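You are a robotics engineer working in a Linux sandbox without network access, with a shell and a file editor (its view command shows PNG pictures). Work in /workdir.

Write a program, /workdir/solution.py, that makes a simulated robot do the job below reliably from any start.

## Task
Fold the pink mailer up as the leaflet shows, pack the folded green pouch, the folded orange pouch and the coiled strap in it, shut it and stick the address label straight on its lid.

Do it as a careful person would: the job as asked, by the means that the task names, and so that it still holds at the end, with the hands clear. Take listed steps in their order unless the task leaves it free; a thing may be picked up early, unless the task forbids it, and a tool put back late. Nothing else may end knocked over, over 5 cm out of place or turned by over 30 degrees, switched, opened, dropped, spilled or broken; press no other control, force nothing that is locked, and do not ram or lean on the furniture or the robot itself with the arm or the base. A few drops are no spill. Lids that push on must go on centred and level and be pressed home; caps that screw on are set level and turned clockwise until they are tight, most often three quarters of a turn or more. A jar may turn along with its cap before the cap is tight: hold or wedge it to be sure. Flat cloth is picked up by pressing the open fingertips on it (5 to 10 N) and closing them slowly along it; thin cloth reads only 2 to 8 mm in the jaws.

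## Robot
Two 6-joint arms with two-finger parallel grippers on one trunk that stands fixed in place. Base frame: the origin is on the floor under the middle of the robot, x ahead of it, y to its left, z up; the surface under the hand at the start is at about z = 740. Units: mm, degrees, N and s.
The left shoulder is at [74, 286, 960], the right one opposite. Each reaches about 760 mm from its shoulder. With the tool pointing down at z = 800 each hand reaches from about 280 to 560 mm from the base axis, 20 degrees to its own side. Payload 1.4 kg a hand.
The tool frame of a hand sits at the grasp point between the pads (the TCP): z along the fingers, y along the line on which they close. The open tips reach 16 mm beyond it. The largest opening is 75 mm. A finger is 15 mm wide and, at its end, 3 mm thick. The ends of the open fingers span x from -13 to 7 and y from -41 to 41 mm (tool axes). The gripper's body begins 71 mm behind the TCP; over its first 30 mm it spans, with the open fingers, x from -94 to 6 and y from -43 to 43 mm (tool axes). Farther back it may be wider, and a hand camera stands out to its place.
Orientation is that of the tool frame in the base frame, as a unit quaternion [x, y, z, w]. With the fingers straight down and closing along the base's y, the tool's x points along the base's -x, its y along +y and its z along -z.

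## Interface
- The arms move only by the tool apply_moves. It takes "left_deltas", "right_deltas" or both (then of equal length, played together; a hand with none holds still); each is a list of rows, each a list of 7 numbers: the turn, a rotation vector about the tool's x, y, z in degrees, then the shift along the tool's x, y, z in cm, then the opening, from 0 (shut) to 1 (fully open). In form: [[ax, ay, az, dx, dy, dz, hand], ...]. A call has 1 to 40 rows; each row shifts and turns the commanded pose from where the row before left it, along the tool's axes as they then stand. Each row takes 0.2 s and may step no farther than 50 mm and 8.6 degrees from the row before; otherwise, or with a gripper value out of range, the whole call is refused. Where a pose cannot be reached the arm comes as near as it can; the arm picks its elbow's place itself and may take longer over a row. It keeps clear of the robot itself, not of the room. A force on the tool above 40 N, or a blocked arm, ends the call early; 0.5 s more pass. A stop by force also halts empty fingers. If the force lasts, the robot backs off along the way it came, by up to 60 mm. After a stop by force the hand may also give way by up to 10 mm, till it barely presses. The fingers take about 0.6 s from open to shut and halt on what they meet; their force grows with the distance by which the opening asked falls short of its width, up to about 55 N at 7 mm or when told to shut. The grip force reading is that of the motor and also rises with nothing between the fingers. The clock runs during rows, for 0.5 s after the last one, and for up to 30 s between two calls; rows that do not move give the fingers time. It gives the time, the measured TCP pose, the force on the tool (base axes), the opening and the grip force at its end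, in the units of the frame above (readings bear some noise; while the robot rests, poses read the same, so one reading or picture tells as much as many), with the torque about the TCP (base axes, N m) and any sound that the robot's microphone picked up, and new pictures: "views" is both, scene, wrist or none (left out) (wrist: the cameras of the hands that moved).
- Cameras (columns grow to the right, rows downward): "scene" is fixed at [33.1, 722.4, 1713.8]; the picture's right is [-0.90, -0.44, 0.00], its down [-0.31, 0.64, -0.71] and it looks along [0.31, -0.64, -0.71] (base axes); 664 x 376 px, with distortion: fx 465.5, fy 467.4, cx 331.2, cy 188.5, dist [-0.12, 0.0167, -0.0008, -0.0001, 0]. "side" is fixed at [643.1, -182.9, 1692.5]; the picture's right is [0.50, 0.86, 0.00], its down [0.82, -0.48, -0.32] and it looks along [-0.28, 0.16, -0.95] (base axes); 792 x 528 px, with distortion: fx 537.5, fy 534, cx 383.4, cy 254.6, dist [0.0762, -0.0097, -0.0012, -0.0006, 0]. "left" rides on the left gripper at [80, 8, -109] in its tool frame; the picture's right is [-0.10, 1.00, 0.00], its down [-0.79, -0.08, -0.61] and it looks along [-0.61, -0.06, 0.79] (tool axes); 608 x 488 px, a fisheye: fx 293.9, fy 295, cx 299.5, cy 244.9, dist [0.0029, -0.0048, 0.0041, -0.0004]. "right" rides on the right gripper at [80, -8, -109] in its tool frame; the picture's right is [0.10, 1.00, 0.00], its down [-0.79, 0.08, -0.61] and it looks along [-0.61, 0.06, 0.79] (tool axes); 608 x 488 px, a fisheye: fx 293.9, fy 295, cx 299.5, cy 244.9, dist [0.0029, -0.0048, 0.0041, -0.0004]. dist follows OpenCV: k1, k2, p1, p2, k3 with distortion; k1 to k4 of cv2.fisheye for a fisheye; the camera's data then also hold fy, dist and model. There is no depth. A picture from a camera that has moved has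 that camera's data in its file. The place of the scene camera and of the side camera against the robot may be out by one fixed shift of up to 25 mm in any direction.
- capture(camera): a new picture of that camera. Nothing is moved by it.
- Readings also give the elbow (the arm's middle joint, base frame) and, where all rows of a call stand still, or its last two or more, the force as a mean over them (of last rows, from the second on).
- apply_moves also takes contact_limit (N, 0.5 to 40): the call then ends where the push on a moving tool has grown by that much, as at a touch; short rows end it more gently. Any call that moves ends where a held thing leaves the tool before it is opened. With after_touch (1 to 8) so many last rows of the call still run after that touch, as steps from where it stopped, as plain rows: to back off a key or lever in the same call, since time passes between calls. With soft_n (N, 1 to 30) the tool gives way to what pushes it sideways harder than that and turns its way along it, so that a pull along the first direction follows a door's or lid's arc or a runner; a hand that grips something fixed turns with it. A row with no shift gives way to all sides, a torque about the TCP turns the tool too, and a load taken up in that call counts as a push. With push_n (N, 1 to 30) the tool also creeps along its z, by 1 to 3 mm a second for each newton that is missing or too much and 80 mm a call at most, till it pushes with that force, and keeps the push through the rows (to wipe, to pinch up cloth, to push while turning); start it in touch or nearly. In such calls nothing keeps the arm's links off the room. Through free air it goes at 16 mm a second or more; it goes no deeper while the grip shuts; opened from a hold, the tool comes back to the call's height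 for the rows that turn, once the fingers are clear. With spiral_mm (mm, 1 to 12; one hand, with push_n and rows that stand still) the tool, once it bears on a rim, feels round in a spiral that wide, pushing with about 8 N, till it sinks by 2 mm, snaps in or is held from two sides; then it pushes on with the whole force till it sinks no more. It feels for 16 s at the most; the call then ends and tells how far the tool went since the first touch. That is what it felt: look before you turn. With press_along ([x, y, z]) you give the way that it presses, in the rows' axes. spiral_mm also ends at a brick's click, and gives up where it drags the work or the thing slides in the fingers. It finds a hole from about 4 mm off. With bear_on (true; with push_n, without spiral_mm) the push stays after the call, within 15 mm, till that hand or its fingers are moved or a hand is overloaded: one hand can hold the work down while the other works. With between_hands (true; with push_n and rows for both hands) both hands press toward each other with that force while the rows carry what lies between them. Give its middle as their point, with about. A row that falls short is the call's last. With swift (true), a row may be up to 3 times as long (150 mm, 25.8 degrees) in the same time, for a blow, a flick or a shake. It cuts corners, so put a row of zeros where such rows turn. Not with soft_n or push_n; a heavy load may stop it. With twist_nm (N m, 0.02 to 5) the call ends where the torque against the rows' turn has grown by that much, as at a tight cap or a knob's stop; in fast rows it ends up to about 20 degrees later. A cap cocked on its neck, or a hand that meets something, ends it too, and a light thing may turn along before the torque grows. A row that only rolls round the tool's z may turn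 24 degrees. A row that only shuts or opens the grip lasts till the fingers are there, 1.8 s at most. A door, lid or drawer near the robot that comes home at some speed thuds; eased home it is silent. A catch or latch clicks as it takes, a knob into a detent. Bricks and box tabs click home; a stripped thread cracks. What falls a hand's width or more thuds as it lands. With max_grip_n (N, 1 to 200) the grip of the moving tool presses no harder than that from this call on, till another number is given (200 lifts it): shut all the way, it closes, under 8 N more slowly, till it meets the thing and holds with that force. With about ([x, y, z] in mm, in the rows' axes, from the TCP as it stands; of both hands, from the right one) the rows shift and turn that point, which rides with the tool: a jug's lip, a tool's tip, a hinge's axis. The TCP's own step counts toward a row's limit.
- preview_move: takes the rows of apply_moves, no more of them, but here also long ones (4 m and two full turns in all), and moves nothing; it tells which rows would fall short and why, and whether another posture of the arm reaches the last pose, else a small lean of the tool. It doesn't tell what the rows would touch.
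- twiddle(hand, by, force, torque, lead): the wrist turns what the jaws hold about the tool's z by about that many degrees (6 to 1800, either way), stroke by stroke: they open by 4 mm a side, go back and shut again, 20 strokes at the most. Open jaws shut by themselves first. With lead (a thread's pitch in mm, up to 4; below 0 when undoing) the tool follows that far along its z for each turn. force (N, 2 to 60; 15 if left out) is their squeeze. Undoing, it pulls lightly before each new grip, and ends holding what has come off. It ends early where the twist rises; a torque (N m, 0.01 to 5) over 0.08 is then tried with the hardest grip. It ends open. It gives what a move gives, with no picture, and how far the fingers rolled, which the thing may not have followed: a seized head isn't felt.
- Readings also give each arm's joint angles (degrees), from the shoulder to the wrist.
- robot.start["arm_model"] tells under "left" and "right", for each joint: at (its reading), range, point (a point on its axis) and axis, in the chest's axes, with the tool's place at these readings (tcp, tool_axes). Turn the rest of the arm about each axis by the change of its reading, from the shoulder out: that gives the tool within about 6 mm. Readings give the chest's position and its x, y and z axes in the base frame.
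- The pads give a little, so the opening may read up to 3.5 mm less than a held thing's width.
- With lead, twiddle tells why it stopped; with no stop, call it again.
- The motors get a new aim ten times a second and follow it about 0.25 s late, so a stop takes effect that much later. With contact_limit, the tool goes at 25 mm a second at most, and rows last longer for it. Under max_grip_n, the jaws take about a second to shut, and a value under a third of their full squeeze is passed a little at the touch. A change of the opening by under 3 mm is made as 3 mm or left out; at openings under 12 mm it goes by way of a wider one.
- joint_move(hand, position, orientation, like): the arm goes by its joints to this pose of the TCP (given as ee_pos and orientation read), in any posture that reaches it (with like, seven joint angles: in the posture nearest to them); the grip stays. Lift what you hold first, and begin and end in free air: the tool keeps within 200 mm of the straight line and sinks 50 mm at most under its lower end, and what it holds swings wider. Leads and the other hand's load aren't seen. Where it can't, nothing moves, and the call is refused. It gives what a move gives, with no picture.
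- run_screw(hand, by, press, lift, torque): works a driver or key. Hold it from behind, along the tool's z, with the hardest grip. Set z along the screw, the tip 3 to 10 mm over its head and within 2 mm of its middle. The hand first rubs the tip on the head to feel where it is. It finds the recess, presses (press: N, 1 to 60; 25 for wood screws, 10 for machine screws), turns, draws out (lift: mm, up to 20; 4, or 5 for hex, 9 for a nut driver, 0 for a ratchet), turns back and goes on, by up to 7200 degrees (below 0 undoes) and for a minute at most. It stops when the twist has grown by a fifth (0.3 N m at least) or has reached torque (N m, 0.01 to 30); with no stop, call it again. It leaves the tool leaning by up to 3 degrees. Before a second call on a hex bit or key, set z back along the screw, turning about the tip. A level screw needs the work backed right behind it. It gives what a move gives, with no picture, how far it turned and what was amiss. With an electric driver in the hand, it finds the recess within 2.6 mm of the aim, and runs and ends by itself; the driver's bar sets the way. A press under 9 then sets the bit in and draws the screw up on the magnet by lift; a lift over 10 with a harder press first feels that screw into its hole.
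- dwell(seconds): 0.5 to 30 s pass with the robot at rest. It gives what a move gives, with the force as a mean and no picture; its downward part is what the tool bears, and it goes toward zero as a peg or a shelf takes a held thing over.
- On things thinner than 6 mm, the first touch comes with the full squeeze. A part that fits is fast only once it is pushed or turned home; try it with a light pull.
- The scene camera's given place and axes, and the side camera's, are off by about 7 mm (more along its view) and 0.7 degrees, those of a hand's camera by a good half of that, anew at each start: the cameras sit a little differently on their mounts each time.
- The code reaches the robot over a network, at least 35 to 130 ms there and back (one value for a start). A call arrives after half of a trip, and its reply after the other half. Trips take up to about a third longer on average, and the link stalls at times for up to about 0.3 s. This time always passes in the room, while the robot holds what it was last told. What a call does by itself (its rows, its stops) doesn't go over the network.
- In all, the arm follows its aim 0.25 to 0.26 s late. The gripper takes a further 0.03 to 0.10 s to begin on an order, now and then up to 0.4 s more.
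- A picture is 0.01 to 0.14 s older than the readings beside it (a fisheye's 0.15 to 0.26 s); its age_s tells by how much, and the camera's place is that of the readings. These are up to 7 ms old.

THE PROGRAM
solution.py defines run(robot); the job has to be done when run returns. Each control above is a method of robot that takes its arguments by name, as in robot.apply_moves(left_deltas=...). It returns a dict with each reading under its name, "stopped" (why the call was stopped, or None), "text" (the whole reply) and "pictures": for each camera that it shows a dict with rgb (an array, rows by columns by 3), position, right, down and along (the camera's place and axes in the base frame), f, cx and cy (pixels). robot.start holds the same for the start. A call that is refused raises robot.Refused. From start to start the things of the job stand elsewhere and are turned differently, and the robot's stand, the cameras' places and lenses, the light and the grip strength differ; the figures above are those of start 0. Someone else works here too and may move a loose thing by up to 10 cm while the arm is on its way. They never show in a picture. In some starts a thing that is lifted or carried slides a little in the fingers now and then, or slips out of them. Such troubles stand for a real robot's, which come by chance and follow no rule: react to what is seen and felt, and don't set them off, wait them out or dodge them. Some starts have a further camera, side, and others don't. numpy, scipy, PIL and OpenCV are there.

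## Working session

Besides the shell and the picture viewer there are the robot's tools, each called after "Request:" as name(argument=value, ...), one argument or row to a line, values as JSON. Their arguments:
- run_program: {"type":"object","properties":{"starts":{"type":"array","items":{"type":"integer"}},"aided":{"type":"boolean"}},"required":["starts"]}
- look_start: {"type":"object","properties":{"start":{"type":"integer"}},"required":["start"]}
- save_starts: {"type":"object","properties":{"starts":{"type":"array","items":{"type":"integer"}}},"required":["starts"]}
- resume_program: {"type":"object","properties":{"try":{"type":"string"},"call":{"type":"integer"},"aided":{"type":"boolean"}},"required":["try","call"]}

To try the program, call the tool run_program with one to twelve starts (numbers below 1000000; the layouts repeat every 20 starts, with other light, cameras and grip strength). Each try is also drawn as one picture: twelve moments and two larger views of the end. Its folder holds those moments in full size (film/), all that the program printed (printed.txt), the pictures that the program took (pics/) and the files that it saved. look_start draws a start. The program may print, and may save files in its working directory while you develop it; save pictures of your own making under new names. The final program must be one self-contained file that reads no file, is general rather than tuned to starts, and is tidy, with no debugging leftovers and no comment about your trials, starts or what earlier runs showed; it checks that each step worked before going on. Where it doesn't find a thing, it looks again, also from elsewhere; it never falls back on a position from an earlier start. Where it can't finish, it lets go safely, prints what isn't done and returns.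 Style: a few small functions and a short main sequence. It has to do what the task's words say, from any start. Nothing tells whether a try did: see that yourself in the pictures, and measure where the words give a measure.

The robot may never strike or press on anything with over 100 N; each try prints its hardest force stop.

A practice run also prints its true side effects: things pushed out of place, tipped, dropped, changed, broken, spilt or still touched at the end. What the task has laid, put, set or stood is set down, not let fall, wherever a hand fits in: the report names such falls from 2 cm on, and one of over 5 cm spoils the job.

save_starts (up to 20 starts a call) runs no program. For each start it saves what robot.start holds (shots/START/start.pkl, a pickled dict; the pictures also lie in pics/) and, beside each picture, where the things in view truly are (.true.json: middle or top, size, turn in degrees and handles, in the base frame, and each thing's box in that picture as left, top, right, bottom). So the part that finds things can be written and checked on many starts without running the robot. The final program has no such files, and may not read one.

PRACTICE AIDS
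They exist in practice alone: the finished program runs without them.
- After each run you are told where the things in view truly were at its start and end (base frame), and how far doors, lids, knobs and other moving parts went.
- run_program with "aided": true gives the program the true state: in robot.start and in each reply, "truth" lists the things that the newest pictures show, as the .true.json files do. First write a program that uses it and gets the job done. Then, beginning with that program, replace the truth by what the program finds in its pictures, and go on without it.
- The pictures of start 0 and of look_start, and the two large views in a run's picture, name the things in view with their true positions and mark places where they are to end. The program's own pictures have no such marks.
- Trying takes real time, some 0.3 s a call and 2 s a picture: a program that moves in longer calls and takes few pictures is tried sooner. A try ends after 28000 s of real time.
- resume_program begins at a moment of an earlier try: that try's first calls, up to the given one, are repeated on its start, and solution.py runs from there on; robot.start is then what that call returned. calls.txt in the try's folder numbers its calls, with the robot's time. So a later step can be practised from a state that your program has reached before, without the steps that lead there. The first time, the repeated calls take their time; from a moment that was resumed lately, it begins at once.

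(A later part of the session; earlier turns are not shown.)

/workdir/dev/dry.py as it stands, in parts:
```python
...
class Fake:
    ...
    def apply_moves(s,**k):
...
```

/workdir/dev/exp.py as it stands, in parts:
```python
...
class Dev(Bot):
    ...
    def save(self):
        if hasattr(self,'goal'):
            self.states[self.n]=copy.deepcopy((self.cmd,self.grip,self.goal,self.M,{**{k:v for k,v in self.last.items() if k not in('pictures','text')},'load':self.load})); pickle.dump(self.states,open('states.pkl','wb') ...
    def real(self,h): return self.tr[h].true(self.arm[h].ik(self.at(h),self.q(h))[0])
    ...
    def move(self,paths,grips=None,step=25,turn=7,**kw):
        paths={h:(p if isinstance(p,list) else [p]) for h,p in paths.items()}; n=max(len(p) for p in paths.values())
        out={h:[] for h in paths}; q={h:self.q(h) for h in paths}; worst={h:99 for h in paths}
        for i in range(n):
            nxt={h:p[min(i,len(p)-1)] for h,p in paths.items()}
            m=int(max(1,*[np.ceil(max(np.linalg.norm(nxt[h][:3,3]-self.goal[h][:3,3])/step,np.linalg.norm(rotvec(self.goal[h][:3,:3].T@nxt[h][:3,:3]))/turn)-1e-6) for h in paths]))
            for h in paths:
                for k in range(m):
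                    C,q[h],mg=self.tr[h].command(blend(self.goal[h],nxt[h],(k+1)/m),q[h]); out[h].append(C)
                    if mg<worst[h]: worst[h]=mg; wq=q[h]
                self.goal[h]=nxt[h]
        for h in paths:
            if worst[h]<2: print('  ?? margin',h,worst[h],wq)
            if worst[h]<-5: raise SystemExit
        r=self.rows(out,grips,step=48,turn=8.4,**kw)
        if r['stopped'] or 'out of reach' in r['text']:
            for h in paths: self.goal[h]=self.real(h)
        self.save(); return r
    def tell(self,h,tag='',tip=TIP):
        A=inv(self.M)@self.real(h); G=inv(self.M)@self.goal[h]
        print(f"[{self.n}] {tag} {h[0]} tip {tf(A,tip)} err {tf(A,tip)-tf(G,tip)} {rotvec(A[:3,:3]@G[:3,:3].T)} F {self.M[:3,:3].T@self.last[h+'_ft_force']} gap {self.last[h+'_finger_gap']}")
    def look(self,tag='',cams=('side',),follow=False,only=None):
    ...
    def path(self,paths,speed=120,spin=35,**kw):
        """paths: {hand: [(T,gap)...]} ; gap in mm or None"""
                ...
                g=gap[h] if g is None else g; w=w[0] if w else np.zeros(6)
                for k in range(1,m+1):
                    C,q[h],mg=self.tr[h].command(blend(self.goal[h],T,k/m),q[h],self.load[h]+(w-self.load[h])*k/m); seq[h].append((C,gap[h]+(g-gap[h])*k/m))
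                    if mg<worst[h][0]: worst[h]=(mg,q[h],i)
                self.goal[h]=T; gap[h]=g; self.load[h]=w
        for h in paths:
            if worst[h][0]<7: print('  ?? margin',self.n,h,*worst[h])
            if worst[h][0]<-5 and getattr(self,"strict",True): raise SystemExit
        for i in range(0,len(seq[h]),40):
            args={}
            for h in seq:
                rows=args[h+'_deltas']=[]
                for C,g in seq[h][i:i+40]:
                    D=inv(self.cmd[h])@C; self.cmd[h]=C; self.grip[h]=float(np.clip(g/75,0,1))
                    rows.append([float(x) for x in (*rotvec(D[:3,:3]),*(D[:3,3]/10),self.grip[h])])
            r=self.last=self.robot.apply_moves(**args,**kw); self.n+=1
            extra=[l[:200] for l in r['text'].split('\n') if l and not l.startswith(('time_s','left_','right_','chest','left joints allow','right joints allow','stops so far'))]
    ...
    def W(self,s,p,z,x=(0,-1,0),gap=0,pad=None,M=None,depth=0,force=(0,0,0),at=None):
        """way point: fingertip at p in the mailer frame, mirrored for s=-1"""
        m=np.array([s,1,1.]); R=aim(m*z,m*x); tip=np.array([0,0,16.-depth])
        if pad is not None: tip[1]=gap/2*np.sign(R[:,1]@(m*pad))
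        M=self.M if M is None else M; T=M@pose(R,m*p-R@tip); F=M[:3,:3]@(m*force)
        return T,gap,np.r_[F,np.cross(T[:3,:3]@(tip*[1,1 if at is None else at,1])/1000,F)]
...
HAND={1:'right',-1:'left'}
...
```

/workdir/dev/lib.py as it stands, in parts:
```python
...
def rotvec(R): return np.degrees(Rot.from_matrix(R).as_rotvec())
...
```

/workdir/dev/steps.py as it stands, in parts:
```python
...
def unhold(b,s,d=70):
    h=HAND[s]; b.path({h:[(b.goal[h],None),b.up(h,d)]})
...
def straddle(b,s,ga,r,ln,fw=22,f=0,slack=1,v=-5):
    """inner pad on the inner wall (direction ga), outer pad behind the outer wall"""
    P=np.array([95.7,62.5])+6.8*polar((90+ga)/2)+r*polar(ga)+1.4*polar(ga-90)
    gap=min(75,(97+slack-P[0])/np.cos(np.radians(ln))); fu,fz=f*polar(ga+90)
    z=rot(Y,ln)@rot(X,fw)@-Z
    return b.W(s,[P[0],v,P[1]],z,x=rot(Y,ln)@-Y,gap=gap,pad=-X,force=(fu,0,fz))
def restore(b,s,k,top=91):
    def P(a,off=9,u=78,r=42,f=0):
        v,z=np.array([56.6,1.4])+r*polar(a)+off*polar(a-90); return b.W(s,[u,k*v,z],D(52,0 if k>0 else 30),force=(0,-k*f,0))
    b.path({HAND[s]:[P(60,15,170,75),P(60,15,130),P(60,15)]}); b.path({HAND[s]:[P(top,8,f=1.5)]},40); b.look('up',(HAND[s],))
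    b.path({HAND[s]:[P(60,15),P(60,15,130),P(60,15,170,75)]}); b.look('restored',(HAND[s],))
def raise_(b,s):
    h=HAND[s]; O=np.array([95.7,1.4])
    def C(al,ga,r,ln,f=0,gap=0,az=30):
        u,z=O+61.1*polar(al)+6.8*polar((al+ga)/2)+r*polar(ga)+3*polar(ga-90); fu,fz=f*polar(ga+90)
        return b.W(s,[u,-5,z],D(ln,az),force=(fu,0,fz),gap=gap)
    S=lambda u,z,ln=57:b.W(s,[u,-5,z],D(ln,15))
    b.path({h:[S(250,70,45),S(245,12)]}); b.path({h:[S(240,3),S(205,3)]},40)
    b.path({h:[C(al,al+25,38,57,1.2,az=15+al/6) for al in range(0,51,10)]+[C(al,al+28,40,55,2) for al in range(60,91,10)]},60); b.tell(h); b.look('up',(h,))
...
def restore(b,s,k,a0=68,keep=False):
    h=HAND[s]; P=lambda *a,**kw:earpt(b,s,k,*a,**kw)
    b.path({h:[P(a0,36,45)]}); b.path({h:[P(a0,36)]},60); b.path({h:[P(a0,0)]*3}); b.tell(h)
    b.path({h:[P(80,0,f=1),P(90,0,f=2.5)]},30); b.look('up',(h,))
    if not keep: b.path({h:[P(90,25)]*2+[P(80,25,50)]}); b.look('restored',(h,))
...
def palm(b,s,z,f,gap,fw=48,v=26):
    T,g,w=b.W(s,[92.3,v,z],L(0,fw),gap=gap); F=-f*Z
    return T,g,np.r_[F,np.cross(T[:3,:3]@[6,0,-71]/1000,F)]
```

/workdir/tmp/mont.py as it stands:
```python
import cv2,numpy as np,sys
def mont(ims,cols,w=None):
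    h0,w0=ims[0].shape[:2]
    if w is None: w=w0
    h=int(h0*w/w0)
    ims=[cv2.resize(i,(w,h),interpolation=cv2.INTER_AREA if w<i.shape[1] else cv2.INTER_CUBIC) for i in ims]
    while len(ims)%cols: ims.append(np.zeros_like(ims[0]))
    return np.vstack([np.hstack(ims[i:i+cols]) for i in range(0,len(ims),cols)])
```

View /workdir/tmp/o.png

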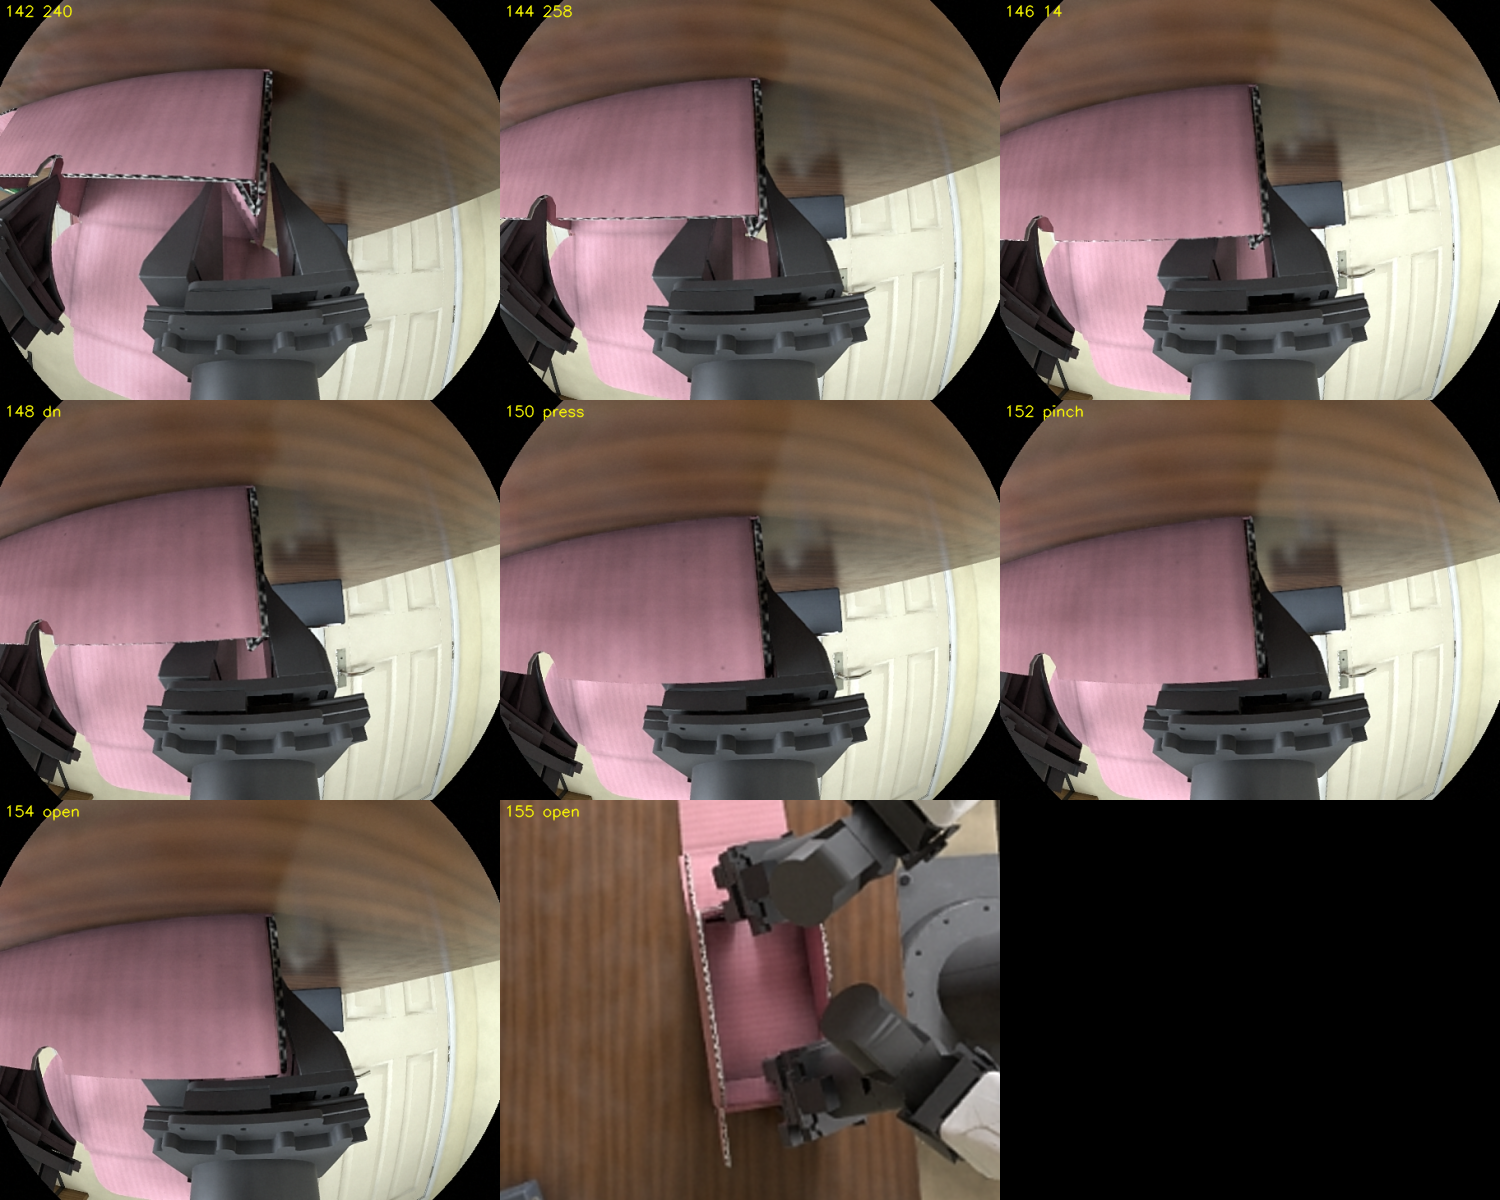

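View /workdir/runs/046_start1/film.png

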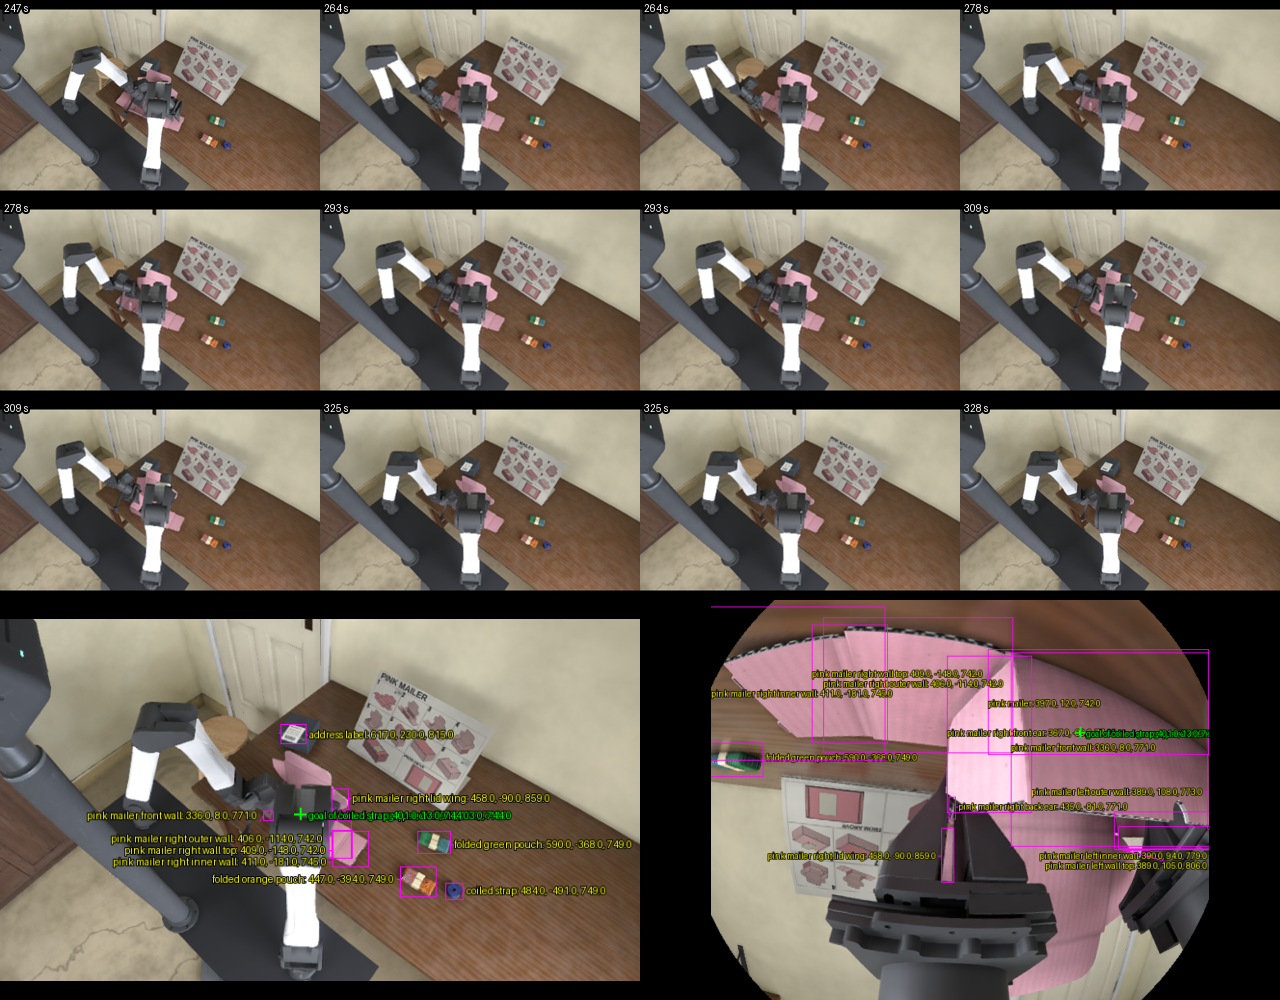

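```bash
cd /workdir && ls runs/044_start1 | head -30; cat runs/044_start1/log.txt | tail -32; cat tmp/log.sh; cat dev/dry.py; cat dev/plan.py; cat dev/cal.py; grep -h "top=" runs/03[78]*/log.txt | tail -20
```

```text
calls.txt
film
film.png
log.txt
pics
printed.txt
snap_0114_left.pkl
snap_0116_left.pkl
snap_0119_left.pkl
snap_0121_left.pkl
snap_0125_left.pkl
snap_0127_left.pkl
snap_0133_right.pkl
snap_0135_right.pkl
snap_0140_right.pkl
snap_0142_left.pkl
snap_0144_left.pkl
snap_0146_left.pkl
snap_0148_left.pkl
snap_0150_left.pkl
snap_0152_left.pkl
snap_0153_side.pkl
solution.py
states.pkl
[111] hold r tip [49.9 -6.9 -2. ] err [ 4.9 -6.9 -4.7] [-1.4 -0.4 -0.2] F [ 0.1 -0.2 22.5] gap 0.0
[113]  l tip [-74.1 -32.2  35.4] err [ 0.2 -5.2  1.2] [-1.  -0.3 -0.4] F [-1.3  0.3  0.7] gap 0.0
[114] ear t=267.6 moved [0. 0.] 0 z 741.0 tilt 0 | bwall=64 fwall=70 Lbear=-1 Lfear=120 Ltop=2 Rbear=70 Rfear=76
[116] rest t=270.2 moved [0. 0.] 0 z 741.0 tilt 0 | bwall=64 fwall=70 Lfear=60 Linn=12 Ltop=2 Rbear=70 Rfear=76
[118]  l tip [-69.8  34.7  37.5] err [0.7 4.6 4.2] [ 1.  -0.5 -0.1] F [-2.2 -1.8  1. ] gap 0.0
[119] ear t=277.9 moved [ 1.  -0.2] 0 z 741.0 tilt 0 | bwall=67 fwall=70 Lbear=124 Lfear=60 Ltop=2 Rbear=70 Rfear=76
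[121] rest t=280.4 moved [ 1.  -0.2] 0 z 741.0 tilt 0 | bwall=67 fwall=70 Lbear=62 Linn=12 Ltop=2 Rbear=70 Rfear=76
[124]  l tip [-78.7  -6.8 106.1] err [-0.7 -1.8  0.2] [ 0.  -0.2 -0.4] F [-1.8 -1.6  1. ] gap 0.0
[125] up t=289.3 moved [0. 0.] 0 z 741.0 tilt 0 | bwall=66 fwall=66 Lbear=88 Lfear=88 Linn=23 Lout=87 Ltop=10 Rbear=70 Rfear=76
[126]  l tip [-84.1  -6.   37.9] err [-9.  -1.  -5.4] [-0.6  1.3  0.5] F [0.8 2.1 0.8] gap 50.7
[127] 200 t=292.6 moved [0. 0.] 0 z 741.0 tilt 0 | bwall=66 fwall=66 Lbear=89 Lfear=89 Linn=107 Lout=89 Ltop=16 Rbear=70 Rfear=76
[132]  r tip [98.4 -8.5 39.1] err [3.2 8.1 1.7] [ 2.1 -1.1 -0.3] F [-0.6 -1.1  3.5] gap 2.2
[133] up t=300.9 moved [-1.  -4.9] 7 z 744.0 tilt 2 | fwall=84 Lbear=89 Lfear=90 Linn=115 Lout=90 Ltop=12 Rbear=70 Rfear=82 Rout=2
[135] restored t=302.8 moved [-2.2 -5.7] 7 z 741.0 tilt 0 | bwall=66 fwall=81 Lbear=89 Lfear=89 Linn=111 Lout=89 Ltop=11 Rbear=70 Rfear=76 Rout=1
[139]  r tip [93.2 12.9 33.8] err [-2.  -3.7 -3.6] [-0.7 -0.8  1.6] F [-0.7  2.2  4.5] gap 2.2
[140] up t=309.0 moved [-2.5  7.7] -2 z 747.0 tilt 3 | Lbear=89 Lfear=89 Linn=116 Lout=86 Ltop=12 Rbear=87 Rfear=72 Rout=4
[141]  l tip [-85.1  -5.3  33.3] err [-7.1 -0.3 -2.1] [-0.3  0.8  0.4] F [-0.3 -1.5  2.1] gap 40.7
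[142] 220 t=310.4 moved [-2.2  8.7] -2 z 747.0 tilt 3 | fwall=81 Lbear=90 Lfear=90 Linn=132 Lout=90 Ltop=12 Rbear=87 Rfear=72 Rout=4
[143]  l tip [-83.7  -3.8  31.8] err [-0.8  1.2  3.4] [ 0.1 -0.4 -0.1] F [-2.9 -2.   2. ] gap 30.7
[144] 240 t=311.5 moved [-3.   9.8] -3 z 747.0 tilt 3 | fwall=81 Lbear=90 Lfear=90 Linn=131 Lout=90 Ltop=20 Rbear=86 Rfear=71 Rout=3
[145]  l tip [-87.8  -2.1  29.9] err [-0.1  2.9  5.4] [ 0.5 -0.7 -0.4] F [-0.8 -0.5  2.4] gap 21.5
[146] 255 t=312.4 moved [-2.   9.6] -3 z 747.0 tilt 3 | fwall=81 Lbear=90 Lfear=90 Linn=126 Lout=90 Ltop=36 Rbear=86 Rfear=71 Rout=3
  .. 147 ['stopped in row 1 (left hand): the held thing left the tool; the commanded pose is now the measured one']
  !! stopped in row 1 (left hand): the held thing left the tool; the commanded pose is now the measured one
[147]  l tip [-90.3  -0.   27.7] err [0. 0. 0.] [0. 0. 0.] F [-0.1  0.7 -0.2] gap 12.6
[148] 265 t=314.0 moved [-0.4 12.4] -3 z 746.0 tilt 2 | fwall=81 Lbear=90 Lfear=90 Linn=123 Lout=90 Ltop=51 Rbear=86 Rfear=71 Rout=2
[149]  l tip [-95.   -5.4  23.7] err [-2.2 -0.4  1.2] [-0.1  0.9 -1. ] F [ 2.5  0.6 -0.5] gap 8.1
[150] pinch t=315.5 moved [-3.4  7.9] -2 z 744.0 tilt 1 | fwall=81 Lbear=90 Lfear=90 Linn=123 Lout=90 Ltop=57 Rbear=86 Rfear=71 Rout=1
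[153] open t=317.0 moved [-6.  10.5] -3 z 746.0 tilt 3 | fwall=81 Lbear=90 Lfear=89 Linn=116 Lout=90 Ltop=43 Rbear=84 Rfear=70 Rout=3
cat $(ls -d /workdir/runs/* | tail -1)/log.txt | sed 's/ moved/ mv/; s/ z 74[012].0 tilt 0//; s/  */ /g; s/\[ /[/g; s/ t=[0-9.]*//; s/ mv \[-\?0\. -\?0\.\] -\?0//' | sed -E 's/ [A-Za-z]+=-?[012]\b//g; s/\.[0-9]?([] ])/\1/g' | cut -c1-170 | awk -v n=${1:-0} '{k=$1; gsub(/[^0-9]/,"",k)} k+0>=n || /\.\.|!!|\?\?/'
# offline IK/clearance check of solution.py: python dev/dry.py [start]
import sys,os; sys.path.insert(0,'/workdir/dev'); sys.path.insert(0,'/workdir')
from exp import *
import exp
from scipy.spatial import cKDTree
def body(arm,q,gap):
    """spheres (x,y,z,r) of hand and forearm"""
    T,_,P,A=arm.fk(q,True); g=gap/2; S=[]
    for s in(-1,1):
        S+=[(0,s*(g+2),12,5),(-10,s*(g+4),-8,12),(-20,s*(g+9),-30,18),(-55,s*(g+12),-45,18),(-10,s*(g+12),-50,18)]
        S+=[(x,s*25,-75,22) for x in(-12,-44,-76)]
    S+=[(-44,0,-110,32),(-44,0,-140,32),(0,0,-125,10),(30,0,-120,10),(60,0,-118,10),(85,0,-115,20)]
    S=np.array(S,float); S[:,:3]=tf(T,S[:,:3]); o=tf(T,[-44,0,-166])
    R=[(*(o+d*A[4]),32) for d in(-40,0,45)]+[(*(P[3]+(P[2]-P[3])*t),36) for t in np.linspace(0,1,7)]
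    return np.vstack([S,R])
class Fake:
    class Refused(Exception): pass
    def __init__(s,start): s.start=start; s.b=None
    def reply(s):
        r=dict(s.b.last); r.update(text='',stopped=None)
        for h in HANDS:
            C=s.b.cmd[h]; q=s.b.arm[h].ik(C,s.b.q(h))[0] if h not in s.q else s.q[h]
            r[h+'_ee_pos']=C[:3,3]; r[h+'_orientation']=Rot.from_matrix(C[:3,:3]).as_quat(); r[h+'_joint angles']=np.insert(q,2,0); r[h+'_finger_gap']=s.b.grip[h]*75
        return r
    def apply_moves(s,**k):
        b=s.b; rows={h:k.get(h+'_deltas') for h in HANDS}; T={h:b.cmd[h] for h in HANDS}; seq={h:[] for h in HANDS}
        n=max(len(r) for r in rows.values() if r)
        for h in HANDS:
            for r in (rows[h] or [[0]*6+[b.grip[h]]]*n)[::-1]:
                seq[h].insert(0,(T[h],r[6]*75)); T[h]=T[h]@inv(pose(Rot.from_rotvec(np.radians(r[:3])).as_matrix(),np.array(r[3:6])*10))
        s.q={h:b.q(h) for h in HANDS}; worst={}
        for i in range(n):
            B={}
            for h in HANDS:
                s.q[h],m=b.arm[h].ik(seq[h][i][0],s.q[h]); B[h]=body(b.arm[h],s.q[h],seq[h][i][1]); S=B[h]
                d=np.hypot(np.maximum(S[:,0]-110,0),np.maximum(np.abs(S[:,2]-890)-30,0))-S[:,3]
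                for key,v in((h+' ik',m),(h+' bar',d.min()),(h+' table',(S[10:,2]-S[10:,3]).min()-740+12 if 0 else 99)): worst[key]=min(worst.get(key,(999,0)),(round(v),i))
            a,c=B.values(); d=(np.linalg.norm(a[:,None,:3]-c[None,:,:3],axis=2)-a[:,None,3]-c[None,:,3]).min(); worst['arms']=min(worst.get('arms',(999,0)),(round(d),i))
        bad={k:v for k,v in worst.items() if v[0]<(5 if 'ik' in k else 25)}
        if bad: print('   DRY',b.n+1,'rows',n,bad,file=sys.stderr)
        return s.reply()
    def preview_move(s,**k): return {'text':''}
    def dwell(s,seconds): return s.reply()
sn=int(sys.argv[1]) if len(sys.argv)>1 else 1
os.makedirs(f'/workdir/tmp/dry_start{sn}',exist_ok=True); os.chdir(f'/workdir/tmp/dry_start{sn}')
st=pickle.load(open(f'/workdir/shots/{sn}/start.pkl','rb'))
import json
if 'truth' not in st:
    d=json.load(open(sorted(glob.glob(f'/workdir/shots/{sn}/pics/*side.true.json'))[0])); st['truth']=d if isinstance(d,list) else d.get('things',d)
f=Fake(st); f.q={}
init=Dev.__init__
def __init__(self,robot,resume=None):
    init(self,robot,resume); sys.stdout=sys.__stdout__; f.b=self
Dev.__init__=__init__; Dev.tell=lambda *a,**k:None; Dev.save=lambda s:None; Dev.strict=False
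def look(self,tag='',cams=('side',),*a,**k): self.n+=len(cams); return truth(st)
Dev.look=look
import solution; solution.run(f); print('dry done',f.b.n)
# offline pose design: from plan import *
from exp import *
from box import *
class Off:
    W=Dev.W
    def __init__(s,x=400,y=0,yaw=-90):
        s.M=pose(rot(Z,yaw),[x,y,740]); s0=pickle.load(open('/workdir/shots/1/start.pkl','rb')); s.arm={h:Arm(s0,h) for h in HANDS}
    def parts(s,h,w):
        q,m=s.arm[h].ik(w[0]); return arm_parts(s.arm[h],q,w[0],w[1]),q,m
    def check(s,h,w,a,tag='',lim=8,other=None,ignore=()):
        H,q,m=s.parts(h,w); xs=min(V[:,0].min() for k,V in H.items() if k!='fore'); H={k:tf(inv(s.M),V) for k,V in H.items()}
        g={k:v for k,v in gaps(H,a).items() if v<lim and k[1] not in ignore}; best={}
        for (p,n),v in g.items(): best[n]=min(best.get(n,(99,'')),(v,p))
        o=''
        if other is not None:
            O={k:tf(inv(s.M),V) for k,V in s.parts('left' if h=='right' else 'right',other)[0].items()}; o=' arms %.0f %s %s'%apart(H,O)
        print(tag,f'ik {m:.0f} x {xs:.0f}',' '.join(f'{n}:{p}{v:+.0f}' for n,(v,p) in best.items())+o); return H
def dense(V): return (V[:,None,None]+np.linspace(0,.5,4)[:,None]*(V[None,:,None]-V[:,None,None])).reshape(-1,3)
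def apart(A,B):
    from scipy.spatial import cKDTree
    best=(999,'','')
    for k,V in A.items():
        eq=ConvexHull(V).equations; t=cKDTree(dense(V))
        for n,U in B.items():
            P=dense(U); d=(P@eq[:,:3].T+eq[:,3]).max(1).min()
            if d>0: d=(d+t.query(P)[0].min())/2
            best=min(best,(d,k,n))
    return best
from flat import *
import copy
from scipy.optimize import least_squares
def edge_fit(c, img, C, P, T, radii, free=6, floor=0.05):
    """P points, T tangents (bright side on the left in the picture is decided by sign), C camera pose"""
def finger_edges(gap=75):
    E=[]
    for s in (-1,1):
        g=gap/2
        for a,b,inside in (((7,g+2.8,15),(7,g+6.6,-7),(7,g,0)),((7,g+.6,16),(7,g+2.2,16),(7,g+1,0)),((6,g,16),(-5,g,16),(7,g+3,0))):
            for t in np.linspace(0,1,8): E.append([np.array(a)*(1-t)+np.array(b)*t,np.subtract(b,a),inside]); E[-1]=np.array(E[-1])*[1,s,1]
    return np.array(E)
def find_fingers(cs):
    """camera pose in the true tool frame"""
    c=cs[0]; h=c['cam']
    K=np.mean([inv(read_pose(k['read'],h))@cam_pose(k) for k in cs],0); K=pose(Rot.from_matrix(K[:3,:3]).as_matrix(),K[:3,3])
    m=np.mean([magenta(k['rgb'])[0] for k in cs],0); E=finger_edges()
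    def geom(d):
        Ki=inv(pose(None,d)@K); px=project(c,tf(Ki,E[:,0])); t=project(c,tf(Ki,E[:,0]+.01*E[:,1]))-px
        n=np.c_[t[:,1],-t[:,0]]; n/=np.linalg.norm(n,axis=1)[:,None]
        n*=-np.sign(((project(c,tf(Ki,E[:,2]))-px)*n).sum(1))[:,None]
        return px,n
    def score(d,w):
        px,n=geom(d); v=grab(m,np.stack([px+w*n,px-w*n],1)); return np.mean(v[:,0]-v[:,1])
    g=np.arange(-12,12.1,2); best=max(([x,y,z] for x in g for y in g for z in g[::2]),key=lambda d:score(np.array(d),1.5))
    d=np.array(best,float)
    for _ in range(6):
        px,n=geom(d); pl=grab(m,px[:,None]+np.arange(-2.5,2.51,.5)[None,:,None]*n[:,None])
        lo=pl[:,:2].mean(1);hi=pl[:,-2:].mean(1); r=-(np.clip((pl-lo[:,None])/(hi-lo+1e-6)[:,None],0,1).sum(1)-5.5)*.5
        Jm=np.stack([((geom(d+e*.01)[0]-px)*n).sum(1)/.01 for e in np.eye(3)],1)
        d=d+np.linalg.lstsq(Jm,r,rcond=None)[0]
    return K,d,np.std(r)
def hand_mask(c,K,gap=75):
    im=np.zeros(c['rgb'].shape[:2],np.uint8); g=gap/2
    hulls=[[(x,s*y,z) for x,y,z in ((7,g,16),(7,g+3,16),(-7,g,16),(7,g+7,-9),(7,g+28,-50),(7,g+28,-75),(-94,g,-50),(-94,g+28,-50),(7,g,-75),(-94,g,-75))] for s in(-1,1)]
    hulls.append([(x,y,z) for x in(7,-94) for y in(-50,50) for z in(-62,-140)])
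    for H in hulls:
        H=np.array(H,float); pts=(H[:,None,None]+np.linspace(0,1,5)[:,None]*(H[None,:,None]-H[:,None,None])).reshape(-1,3)
        cv2.fillConvexPoly(im,cv2.convexHull(project(c,tf(inv(K),pts)).astype(np.int32)),1)
    y,x=np.indices(im.shape); im[np.hypot(x-c['cx'],y-c['cy'])>315]=1
    return cv2.dilate(im,np.ones((9,9)))
def grav(arm,q):
    T,Jm,P,A=arm.fk(q,True)
    coms=np.array([(P[1]+P[2])/2,(P[2]+P[3])/2,(P[3]+P[4])/2,P[5],tf(T,[-40,0,-100])]); m=np.array([1.3,1.0,.4,.35,.7])
    return np.array([0]+[A[j]@np.cross(((coms[j-1:]-P[j])*m[j-1:,None]).sum(0)/1000,[0,0,-9.81]) for j in range(1,6)])
SIG=np.array([2]*6+[3]*3+[.5]*3+[3]*3+[1]*3+[.1,.1,.5,.5,.5]); MEAN=np.r_[np.zeros(18),.05,0,.6,.5,0]
SOFT=57.3/np.array([72,72,68,10.3,10.5,10])
class Truer:
    def __init__(self,arm): self.arm=arm; self.x=MEAN.copy(); self.K=None; self.views=[]
    def parts(self,x): return pose(None,[350,0,740])@expm(x[12:18])@pose(None,[-350,0,-740]), expm(x[6:12])
    def true(self,q,x=None,g=None):
        x=self.x if x is None else x; g=grav(self.arm,q) if g is None else g; B,E=self.parts(x)
        return B@self.arm.fk(q+x[:6]+np.r_[0,x[18:]]*g)@E
    def command(self,T,q=None,load=None):
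        B,E=self.parts(self.x); qt,m=self.arm.ik(inv(B)@T@inv(E),q)
        q=qt-self.x[:6]-np.r_[0,self.x[18:]]*grav(self.arm,qt-self.x[:6])
        if load is not None and np.any(load):
            _,_,P,A=self.arm.fk(qt,True); q=q+SOFT*np.array([a@(np.cross((T[:3,3]-p)/1000,load[:3])+load[3:]) for p,a in zip(P,A)])
        m=min(np.minimum(q-self.arm.range[:,0],self.arm.range[:,1]-q).min(),99 if m>-99 else m)
        return self.arm.fk(q),q,m
    def solve(self):
        G=[grav(self.arm,q) for q,T in self.views]
        def err(x):
            return np.array([np.r_[E[:3,3],rotvec(E[:3,:3])] for E in (inv(T)@self.true(q,x,g) for (q,T),g in zip(self.views,G))])
        self.x=least_squares(lambda x:np.r_[(err(x)/[1,1,1,.25,.25,.25]).ravel(),(x-MEAN)/SIG],self.x,max_nfev=6).x
        return err(self.x)
BL=model(half)
def calibrate(arm,cs,M):
    t=Truer(arm); K,d,s=find_fingers(cs); t.K=pose(None,d)@K; mask=hand_mask(cs[0],t.K)
    for c in cs:
        h=c['cam']; T0=read_pose(c['read'],h); q=arm.ik(T0,np.array(c['read'][h+'_joint angles'])[J])[0]
        C,i=fit(c,inv(M)@cam_pose(c),*BL,mask=mask)
        if (i['ok']&(np.abs(i['r'])<1.5)).sum()>80: t.views.append((q,M@C@inv(t.K)))
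    e=t.solve(); t.info=f'fingers {d} {s:.2f} views {len(t.views)} rms {np.sqrt((e**2).mean(0))} x {t.x}'
    return t
[92] ear t=215.1 moved [0. 0.] 0 z 741.0 tilt 0 | bwall=74 fwall=70 Lbear=-1 Ltop=2 Rbear=-1 Rfear=132
[94] rest t=217.5 moved [0. 0.] 0 z 741.0 tilt 0 | bwall=74 fwall=70 Lbear=-1 Ltop=2 Rfear=76
[110] under t=256.2 moved [0. 0.] 0 z 741.0 tilt 0 | bwall=64 fwall=70 Lbear=-1 Ltop=2 Rfear=76 Rinn=7 Rout=1 Rtop=1
[112] half t=259.3 moved [0. 0.] 0 z 741.0 tilt 0 | bwall=64 fwall=70 Lbear=-1 Rbear=70 Rfear=76 Rinn=14 Rout=50 Rtop=8
[114] up t=261.6 moved [0. 0.] 0 z 741.0 tilt 0 | bwall=64 fwall=70 Lbear=-1 Rbear=93 Rfear=93 Rinn=15 Rout=91 Rtop=9
[116] 140 t=262.9 moved [0. 0.] 0 z 741.0 tilt 0 | bwall=64 fwall=70 Lbear=-1 Rbear=103 Rfear=106 Rinn=22 Rout=96 Rtop=17
[118] over t=264.8 moved [0. 0.] 0 z 741.0 tilt 0 | bwall=64 fwall=70 Lbear=-1 Rbear=103 Rfear=104 Rinn=34 Rout=92 Rtop=56
[120] down t=267.0 moved [0. 0.] 0 z 741.0 tilt 0 | bwall=64 fwall=70 Lbear=-1 Rbear=70 Rfear=76 Rinn=41 Rout=16 Rtop=67
[122] in t=268.9 moved [0. 0.] 0 z 741.0 tilt 0 | bwall=66 fwall=72 Lbear=-1 Rbear=84 Rfear=84 Rinn=34 Rout=4 Rtop=112
[124] near t=270.4 moved [0. 0.] 0 z 745.0 tilt 2 | bwall=66 fwall=73 Lbear=-1 Lout=2 Rbear=76 Rfear=75 Rinn=14 Rout=-10 Rtop=133
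[126] pinch t=271.9 moved [0. 0.] 0 z 745.0 tilt 2 | bwall=66 fwall=74 Lbear=-1 Lout=2 Rbear=76 Rfear=76 Rinn=14 Rout=-10 Rtop=134
[129] open t=273.4 moved [-0.2 -1. ] 0 z 741.0 tilt 0 | bwall=66 fwall=73 Lbear=-1 Lout=1 Rbear=87 Rfear=87 Rinn=29 Rout=4 Rtop=122
[116] 140 t=263.9 moved [0. 0.] 0 z 741.0 tilt 0 | bwall=64 fwall=70 Lbear=-1 Rbear=100 Rfear=102 Rinn=23 Rout=94 Rtop=15
[118] 180 t=266.1 moved [0. 0.] 0 z 741.0 tilt 0 | bwall=64 fwall=70 Lbear=-1 Rbear=96 Rfear=96 Rinn=34 Rout=89 Rtop=59
[120] 220 t=268.0 moved [0. 0.] 0 z 741.0 tilt 0 | bwall=64 fwall=70 Lbear=-1 Rbear=90 Rfear=90 Rinn=87 Rout=89 Rtop=39
[122] 240 t=269.1 moved [0. 0.] 0 z 741.0 tilt 0 | bwall=64 fwall=70 Lbear=-1 Rbear=89 Rfear=89 Rinn=102 Rout=89 Rtop=32
[124] 255 t=270.0 moved [0. 0.] 0 z 741.0 tilt 0 | bwall=64 fwall=70 Lbear=-1 Rbear=89 Rfear=89 Rinn=107 Rout=89 Rtop=28
[126] 265 t=271.4 moved [0. 0.] 0 z 741.0 tilt 0 | bwall=64 fwall=71 Lbear=-1 Rbear=89 Rfear=90 Rinn=110 Rout=90 Rtop=28
[128] pinch t=272.9 moved [0. 0.] 0 z 741.0 tilt 0 | bwall=64 fwall=71 Lbear=-1 Rbear=89 Rfear=90 Rinn=110 Rout=90 Rtop=28
[131] open t=274.2 moved [0. 0.] 0 z 741.0 tilt 0 | bwall=64 fwall=71 Lbear=-1 Rbear=89 Rfear=89 Rinn=107 Rout=89 Rtop=27
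```

```bash
cd /workdir && cat runs/044_start1/solution.py; python - <<'E'
import re
s=open('dev/exp.py').read()
old=s[s.index("        for i in range(0,len(seq[h]),40):"):s.index("        self.save(); return r\n    def W(")]
new='''        i=0; N=len(seq[h])
        while i<N:
            args={}
            for h in seq:
                rows=args[h+'_deltas']=[]
                for C,g in seq[h][i:i+40]:
                    D=inv(self.cmd[h])@C; self.cmd[h]=C; self.grip[h]=float(np.clip(g/75,0,1))
                    rows.append([float(x) for x in (*rotvec(D[:3,:3]),*(D[:3,3]/10),self.grip[h])])
            r=self.last=self.robot.apply_moves(**args,**kw); self.n+=1
            extra=[l[:200] for l in r['text'].split('\\n') if l and not l.startswith(('time_s','left_','right_','chest','left joints allow','right joints allow','stops so far'))]
            if extra: print('  ..',self.n,extra)
            if r['stopped'] and 'left the tool' in r['stopped']:
                i+=int(re.search(r'row (\\d+)',r['stopped']).group(1))-1
                for h in seq: self.cmd[h]=self.at(h)
                continue
            if r['stopped'] or 'out of reach' in r['text']:
                print('  !!',r['stopped'])
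                for h in seq: self.cmd[h]=self.at(h); self.goal[h]=self.real(h); self.load[h]=np.zeros(6)
                break
            i+=40
'''
open('dev/exp.py','w').write(s.replace(old,new))
E
cat > solution.py <<'E'
import sys; sys.path.insert(0,'/workdir/dev')
from steps import *
def run(robot):
    b=Dev(robot,('044_start1',121)); s=-1; h=HAND[s]; S=lambda *a,**k:straddle(b,s,*a,**k)
    raise_(b,s)
    b.path({h:[S(120,40,55,22,2,v=-5),S(140,40,50,28,2.5,v=8)]},40,25); b.look('140',(h,))
    b.path({h:[S(160,40,42,36,2.5,v=20),S(172,38,36,42,2.5,v=30)]},40,25); b.tell(h); b.look('172',(h,))
    unhold(b,-s,80); restore(b,-s,-1,66); restore(b,-s,1,66,True)
    for A in(((200,40,25,45),(220,42,15,48)),((240,42,7,48),),((256,44,2,48),)):
        b.path({h:[S(*a,f=2.5 if a[0]<230 else 1.5,v=36) for a in A]},30,20); b.tell(h); b.look(str(A[-1][0]),(h,))
    P=lambda *a,**k:palm(b,s,*a,v=36,**k)
    b.path({h:[P(16,0,14)]},20); b.tell(h); b.look('14',(h,))
    b.path({h:[P(12,5,14)]},15); b.tell(h); b.look('dn',(h,))
    b.path({h:[P(10,20,14)]},15); b.tell(h); b.look('press',(h,))
    b.path({h:[P(10,20,0)]*5}); b.tell(h); b.look('pinch',(h,))
    b.path({h:[P(10,0,14),P(14,0,30)]}); b.look('open',(h,'side'))
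E
python dev/dry.py 1
```

```text
import sys; sys.path.insert(0,'/workdir/dev')
from steps import *
def run(robot):
    b=Dev(robot,('037_start1',107)); s=-1; h=HAND[s]; S=lambda *a,**k:straddle(b,s,*a,**k)
    unhold(b,-1,90); b.path({'left':[b.W(-1,[200,-40,110],D(40,20))],'right':[b.W(1,[120,-20,120],L(-8,20))]}); H2(b,1)
    ear(b,-1,-1); ear(b,-1,1); raise_(b,s)
    b.path({h:[S(120,40,60,f=2,slack=8),S(140,40,52,f=2.5,slack=4),S(160,40,45,f=3),S(180,40,35,f=3),S(200,40,25,f=3)]},40); b.tell(h); b.look('200',(h,))
    unhold(b,-s,80); restore(b,-s,-1,70); restore(b,-s,1,64,True)
    for A in(((220,40,15),),((240,40,7),),((255,40,3),),((265,40,0),)):
        b.path({h:[S(*a,f=3 if a[0]<230 else 1) for a in A]},30,20); b.tell(h); b.look(str(A[-1][0]),(h,))
    T=S(270,40,0)[0]; b.path({h:[(T,0)]*4}); b.tell(h); b.look('pinch',(h,))
    b.path({h:[(T,30)]*3}); b.look('open',(h,'side'))
dry done 159
```

Request:
resume_program(
  try="044_start1",
  call=121,
  aided=true,
)

```text
start 1: the program ran to its end; ended at 328 s after 38 calls; force stops 0; side effects: post box left side is still touched; post box left inner is still touched; post box front is still touched; post box right front ear is still touched; picture: runs/047_start1/film.png
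truly, at the start (base frame, mm): pink mailer middle [390.0, 30.0, 741.0], turned -79.0 degrees; folded green pouch middle [590.0, -368.0, 749.0], turned -75.0 degrees; pink mailer inside top [394.0, 31.0, 743.0], turned -79.0 degrees; folded orange pouch middle [447.0, -394.0, 749.0], turned 95.0 degrees; coiled strap middle [584.0, -140.0, 749.0], turned -96.0 degrees; address label middle [617.0, 230.0, 815.0], turned -74.0 degrees; pink mailer left inner wall middle [353.0, 220.0, 741.0], turned to 0.0 degrees (shut 90.0, open 0.0); pink mailer left wall top middle [359.0, 188.0, 741.0], turned to 0.0 degrees (shut 90.0, open 0.0); pink mailer left outer wall middle [366.0, 154.0, 741.0], turned to -0.0 degrees (shut 90.0, open 0.0); pink mailer left front ear middle [283.0, 129.0, 741.0], turned to -0.0 degrees (shut 90.0, open 0.0); pink mailer left back ear middle [452.0, 162.0, 741.0], turned to 0.0 degrees (shut 90.0, open 0.0); pink mailer left lid wing middle [539.0, 168.0, 741.0], turned to 0.0 degrees (shut 90.0, open 0.0)
truly, at the end (base frame, mm): pink mailer middle [395.0, 4.0, 741.0], turned -80.0 degrees; folded green pouch middle [590.0, -368.0, 749.0], turned -75.0 degrees; pink mailer inside top [399.0, 5.0, 743.0], turned -80.0 degrees; folded orange pouch middle [447.0, -394.0, 749.0], turned 95.0 degrees; coiled strap middle [484.0, -491.0, 749.0], turned -134.0 degrees; address label middle [617.0, 230.0, 815.0], turned -74.0 degrees; pink mailer left inner wall middle [383.0, 77.0, 785.0], turned to 112.5 degrees (shut 90.0, open 0.0); pink mailer left outer wall middle [379.0, 99.0, 772.0], turned to 89.5 degrees (shut 90.0, open 0.0); pink mailer left wall top middle [379.0, 97.0, 806.0], turned to 28.8 degrees (shut 90.0, open 0.0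); pink mailer right front ear middle [354.0, -122.0, 770.0], turned to 8.6 degrees (shut 90.0, open 0.0); pink mailer right outer wall middle [416.0, -121.0, 742.0], turned to 0.1 degrees (shut 90.0, open 0.0); pink mailer left front ear middle [338.0, 88.0, 777.0], turned to 89.3 degrees (shut 90.0, open 0.0); pink mailer right wall top middle [422.0, -154.0, 742.0], turned to -0.2 degrees (shut 90.0, open 0.0); pink mailer right back ear middle [451.0, -89.0, 775.0], turned to 69.6 degrees (shut 90.0, open 0.0); pink mailer back wall middle [457.0, 14.0, 772.0], turned to 78.6 degrees (shut 90.0, open 0.0); pink mailer left lid wing middle [456.0, 123.0, 856.0], turned to 0.0 degrees (shut 90.0, open 0.0)
truly, parts that move: pink mailer left inner wall turns from 90 (shut) to 0 (open) degrees: 0 at the start, 0 to 116 on the way, 112.5 at the end; pink mailer left wall top turns from 90 (shut) to 0 (open) degrees: 0 at the start, 0 to 32.4 on the way, 28.8 at the end; pink mailer left outer wall turns from 90 (shut) to 0 (open) degrees: -0 at the start, -0 to 92 on the way, 89.5 at the end; pink mailer left front ear turns from 90 (shut) to 0 (open) degrees: -0 at the start, -0 to 120.4 on the way, 89.3 at the end; pink mailer left back ear turns from 90 (shut) to 0 (open) degrees: 0 at the start, -1.2 to 123.6 on the way, 89.4 at the end; pink mailer left lid wing turns from 90 (shut) to 0 (open) degrees: 0 at the start, 0 to 0 on the way, 0 at the end; pink mailer front wall turns from 90 (shut) to 0 (open) degrees: 70.5 at the start, 66.4 to 70.5 on the way, 66.4 at the end; pink mailer right inner wall turns from 90 (shut) to 0 (open) degrees: 5.5 at the start, 5.5 to 5.5 on the way, 5.5 at the end
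```

```bash
cd /workdir && sh tmp/log.sh; python tmp/show.py last all 121-165 4 400
```

```text
[124] l tip [-78 -7 105] err [-0 -2 -0] [-0 -0 -0] F [-3 -3 2 ] gap 0.0
[125] up | bwall=66 fwall=66 Lbear=88 Lfear=88 Linn=23 Lout=88 Ltop=10 Rbear=70 Rfear=76
[127] 140 | bwall=66 fwall=66 Lbear=95 Lfear=95 Linn=32 Lout=92 Ltop=15 Rbear=70 Rfear=76
[128] l tip [-77 25 55] err [-1 -5 -2] [-0 -0 -0] F [-1 -1 1] gap 54.8
[129] 172 | bwall=66 fwall=66 Lbear=94 Lfear=94 Linn=68 Lout=92 Ltop=18 Rbear=70 Rfear=76
[134] r tip [96 -14 34] err [2 2 -2] [0 -0 -0] F [1 -3 5] gap 2.6
[135] up mv [2 -1] 1 | Lbear=89 Lfear=90 Linn=72 Lout=89 Ltop=18 Rbear=70 Rfear=89
[137] restored mv [2 -1] 1 | bwall=66 Lbear=89 Lfear=89 Linn=72 Lout=89 Ltop=17 Rbear=70 Rfear=76
[141] r tip [108 -20 5] err [14 -36 -31] [-8 -3 1 ] F [-0 1 1] gap 0.0
[142] up mv [0 -1] 1 | Lbear=89 Lfear=89 Linn=74 Lout=89 Ltop=16 Rbear=70 Rfear=15
[143] l tip [-78 34 34] err [-1 -1 0] [-0 -0 -0] F [-1 -2 5] gap 43.3
[144] 220 mv [0 -1] 1 | bwall=79 Lbear=90 Lfear=89 Linn=115 Lout=90 Ltop=16 Rbear=70 Rfear=15 Rinn=6
[145] l tip [-77 39 34] err [5 3 7] [0 -2 0] F [-2 -1 3] gap 36.6
[146] 240 mv [1 3] 0 | bwall=79 Lbear=90 Lfear=89 Linn=115 Lout=90 Ltop=22 Rbear=70 Rfear=12 Rinn=6
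[147] l tip [-77 44 34] err [10 8 13] [1 -4 0] F [-1 -2 3] gap 33.3
[148] 256 mv [4 7] 0 | bwall=79 Lbear=90 Lfear=90 Linn=115 Lout=90 Ltop=26 Rfear=6 Rinn=6
[149] l tip [-76 45 34 ] err [16 9 18 ] [2 -4 0] F [-2 -3 3] gap 32.6
[150] 14 mv [4 7] -1 | bwall=79 Lbear=90 Lfear=90 Linn=114 Lout=90 Ltop=29 Rfear=7 Rinn=6
[151] l tip [-77 45 33 ] err [14 9 21 ] [3 -3 0] F [-1 -3 11] gap 31.4
[152] dn mv [4 8] -1 | bwall=79 Lbear=90 Lfear=90 Linn=114 Lout=90 Ltop=31 Rfear=7 Rinn=6
[153] l tip [-81 43 27] err [10 7 17] [4 -2 0] F [-1 -8 25] gap 30.7
[154] press mv [4 8] -1 | bwall=79 Lbear=90 Lfear=89 Linn=114 Lout=90 Ltop=32 Rfear=7 Rinn=6
[155] l tip [-81 43 27] err [10 7 17] [4 -2 0] F [-1 -7 25] gap 30.7
[156] pinch mv [4 8] -1 | bwall=79 Lbear=90 Lfear=89 Linn=114 Lout=90 Ltop=32 Rfear=7 Rinn=6
[159] open mv [5 10] -2 | bwall=79 Lbear=89 Lfear=89 Linn=112 Lout=90 Ltop=29 Rbear=70 Rfear=9 Rinn=6
/workdir/runs/047_start1 15
```

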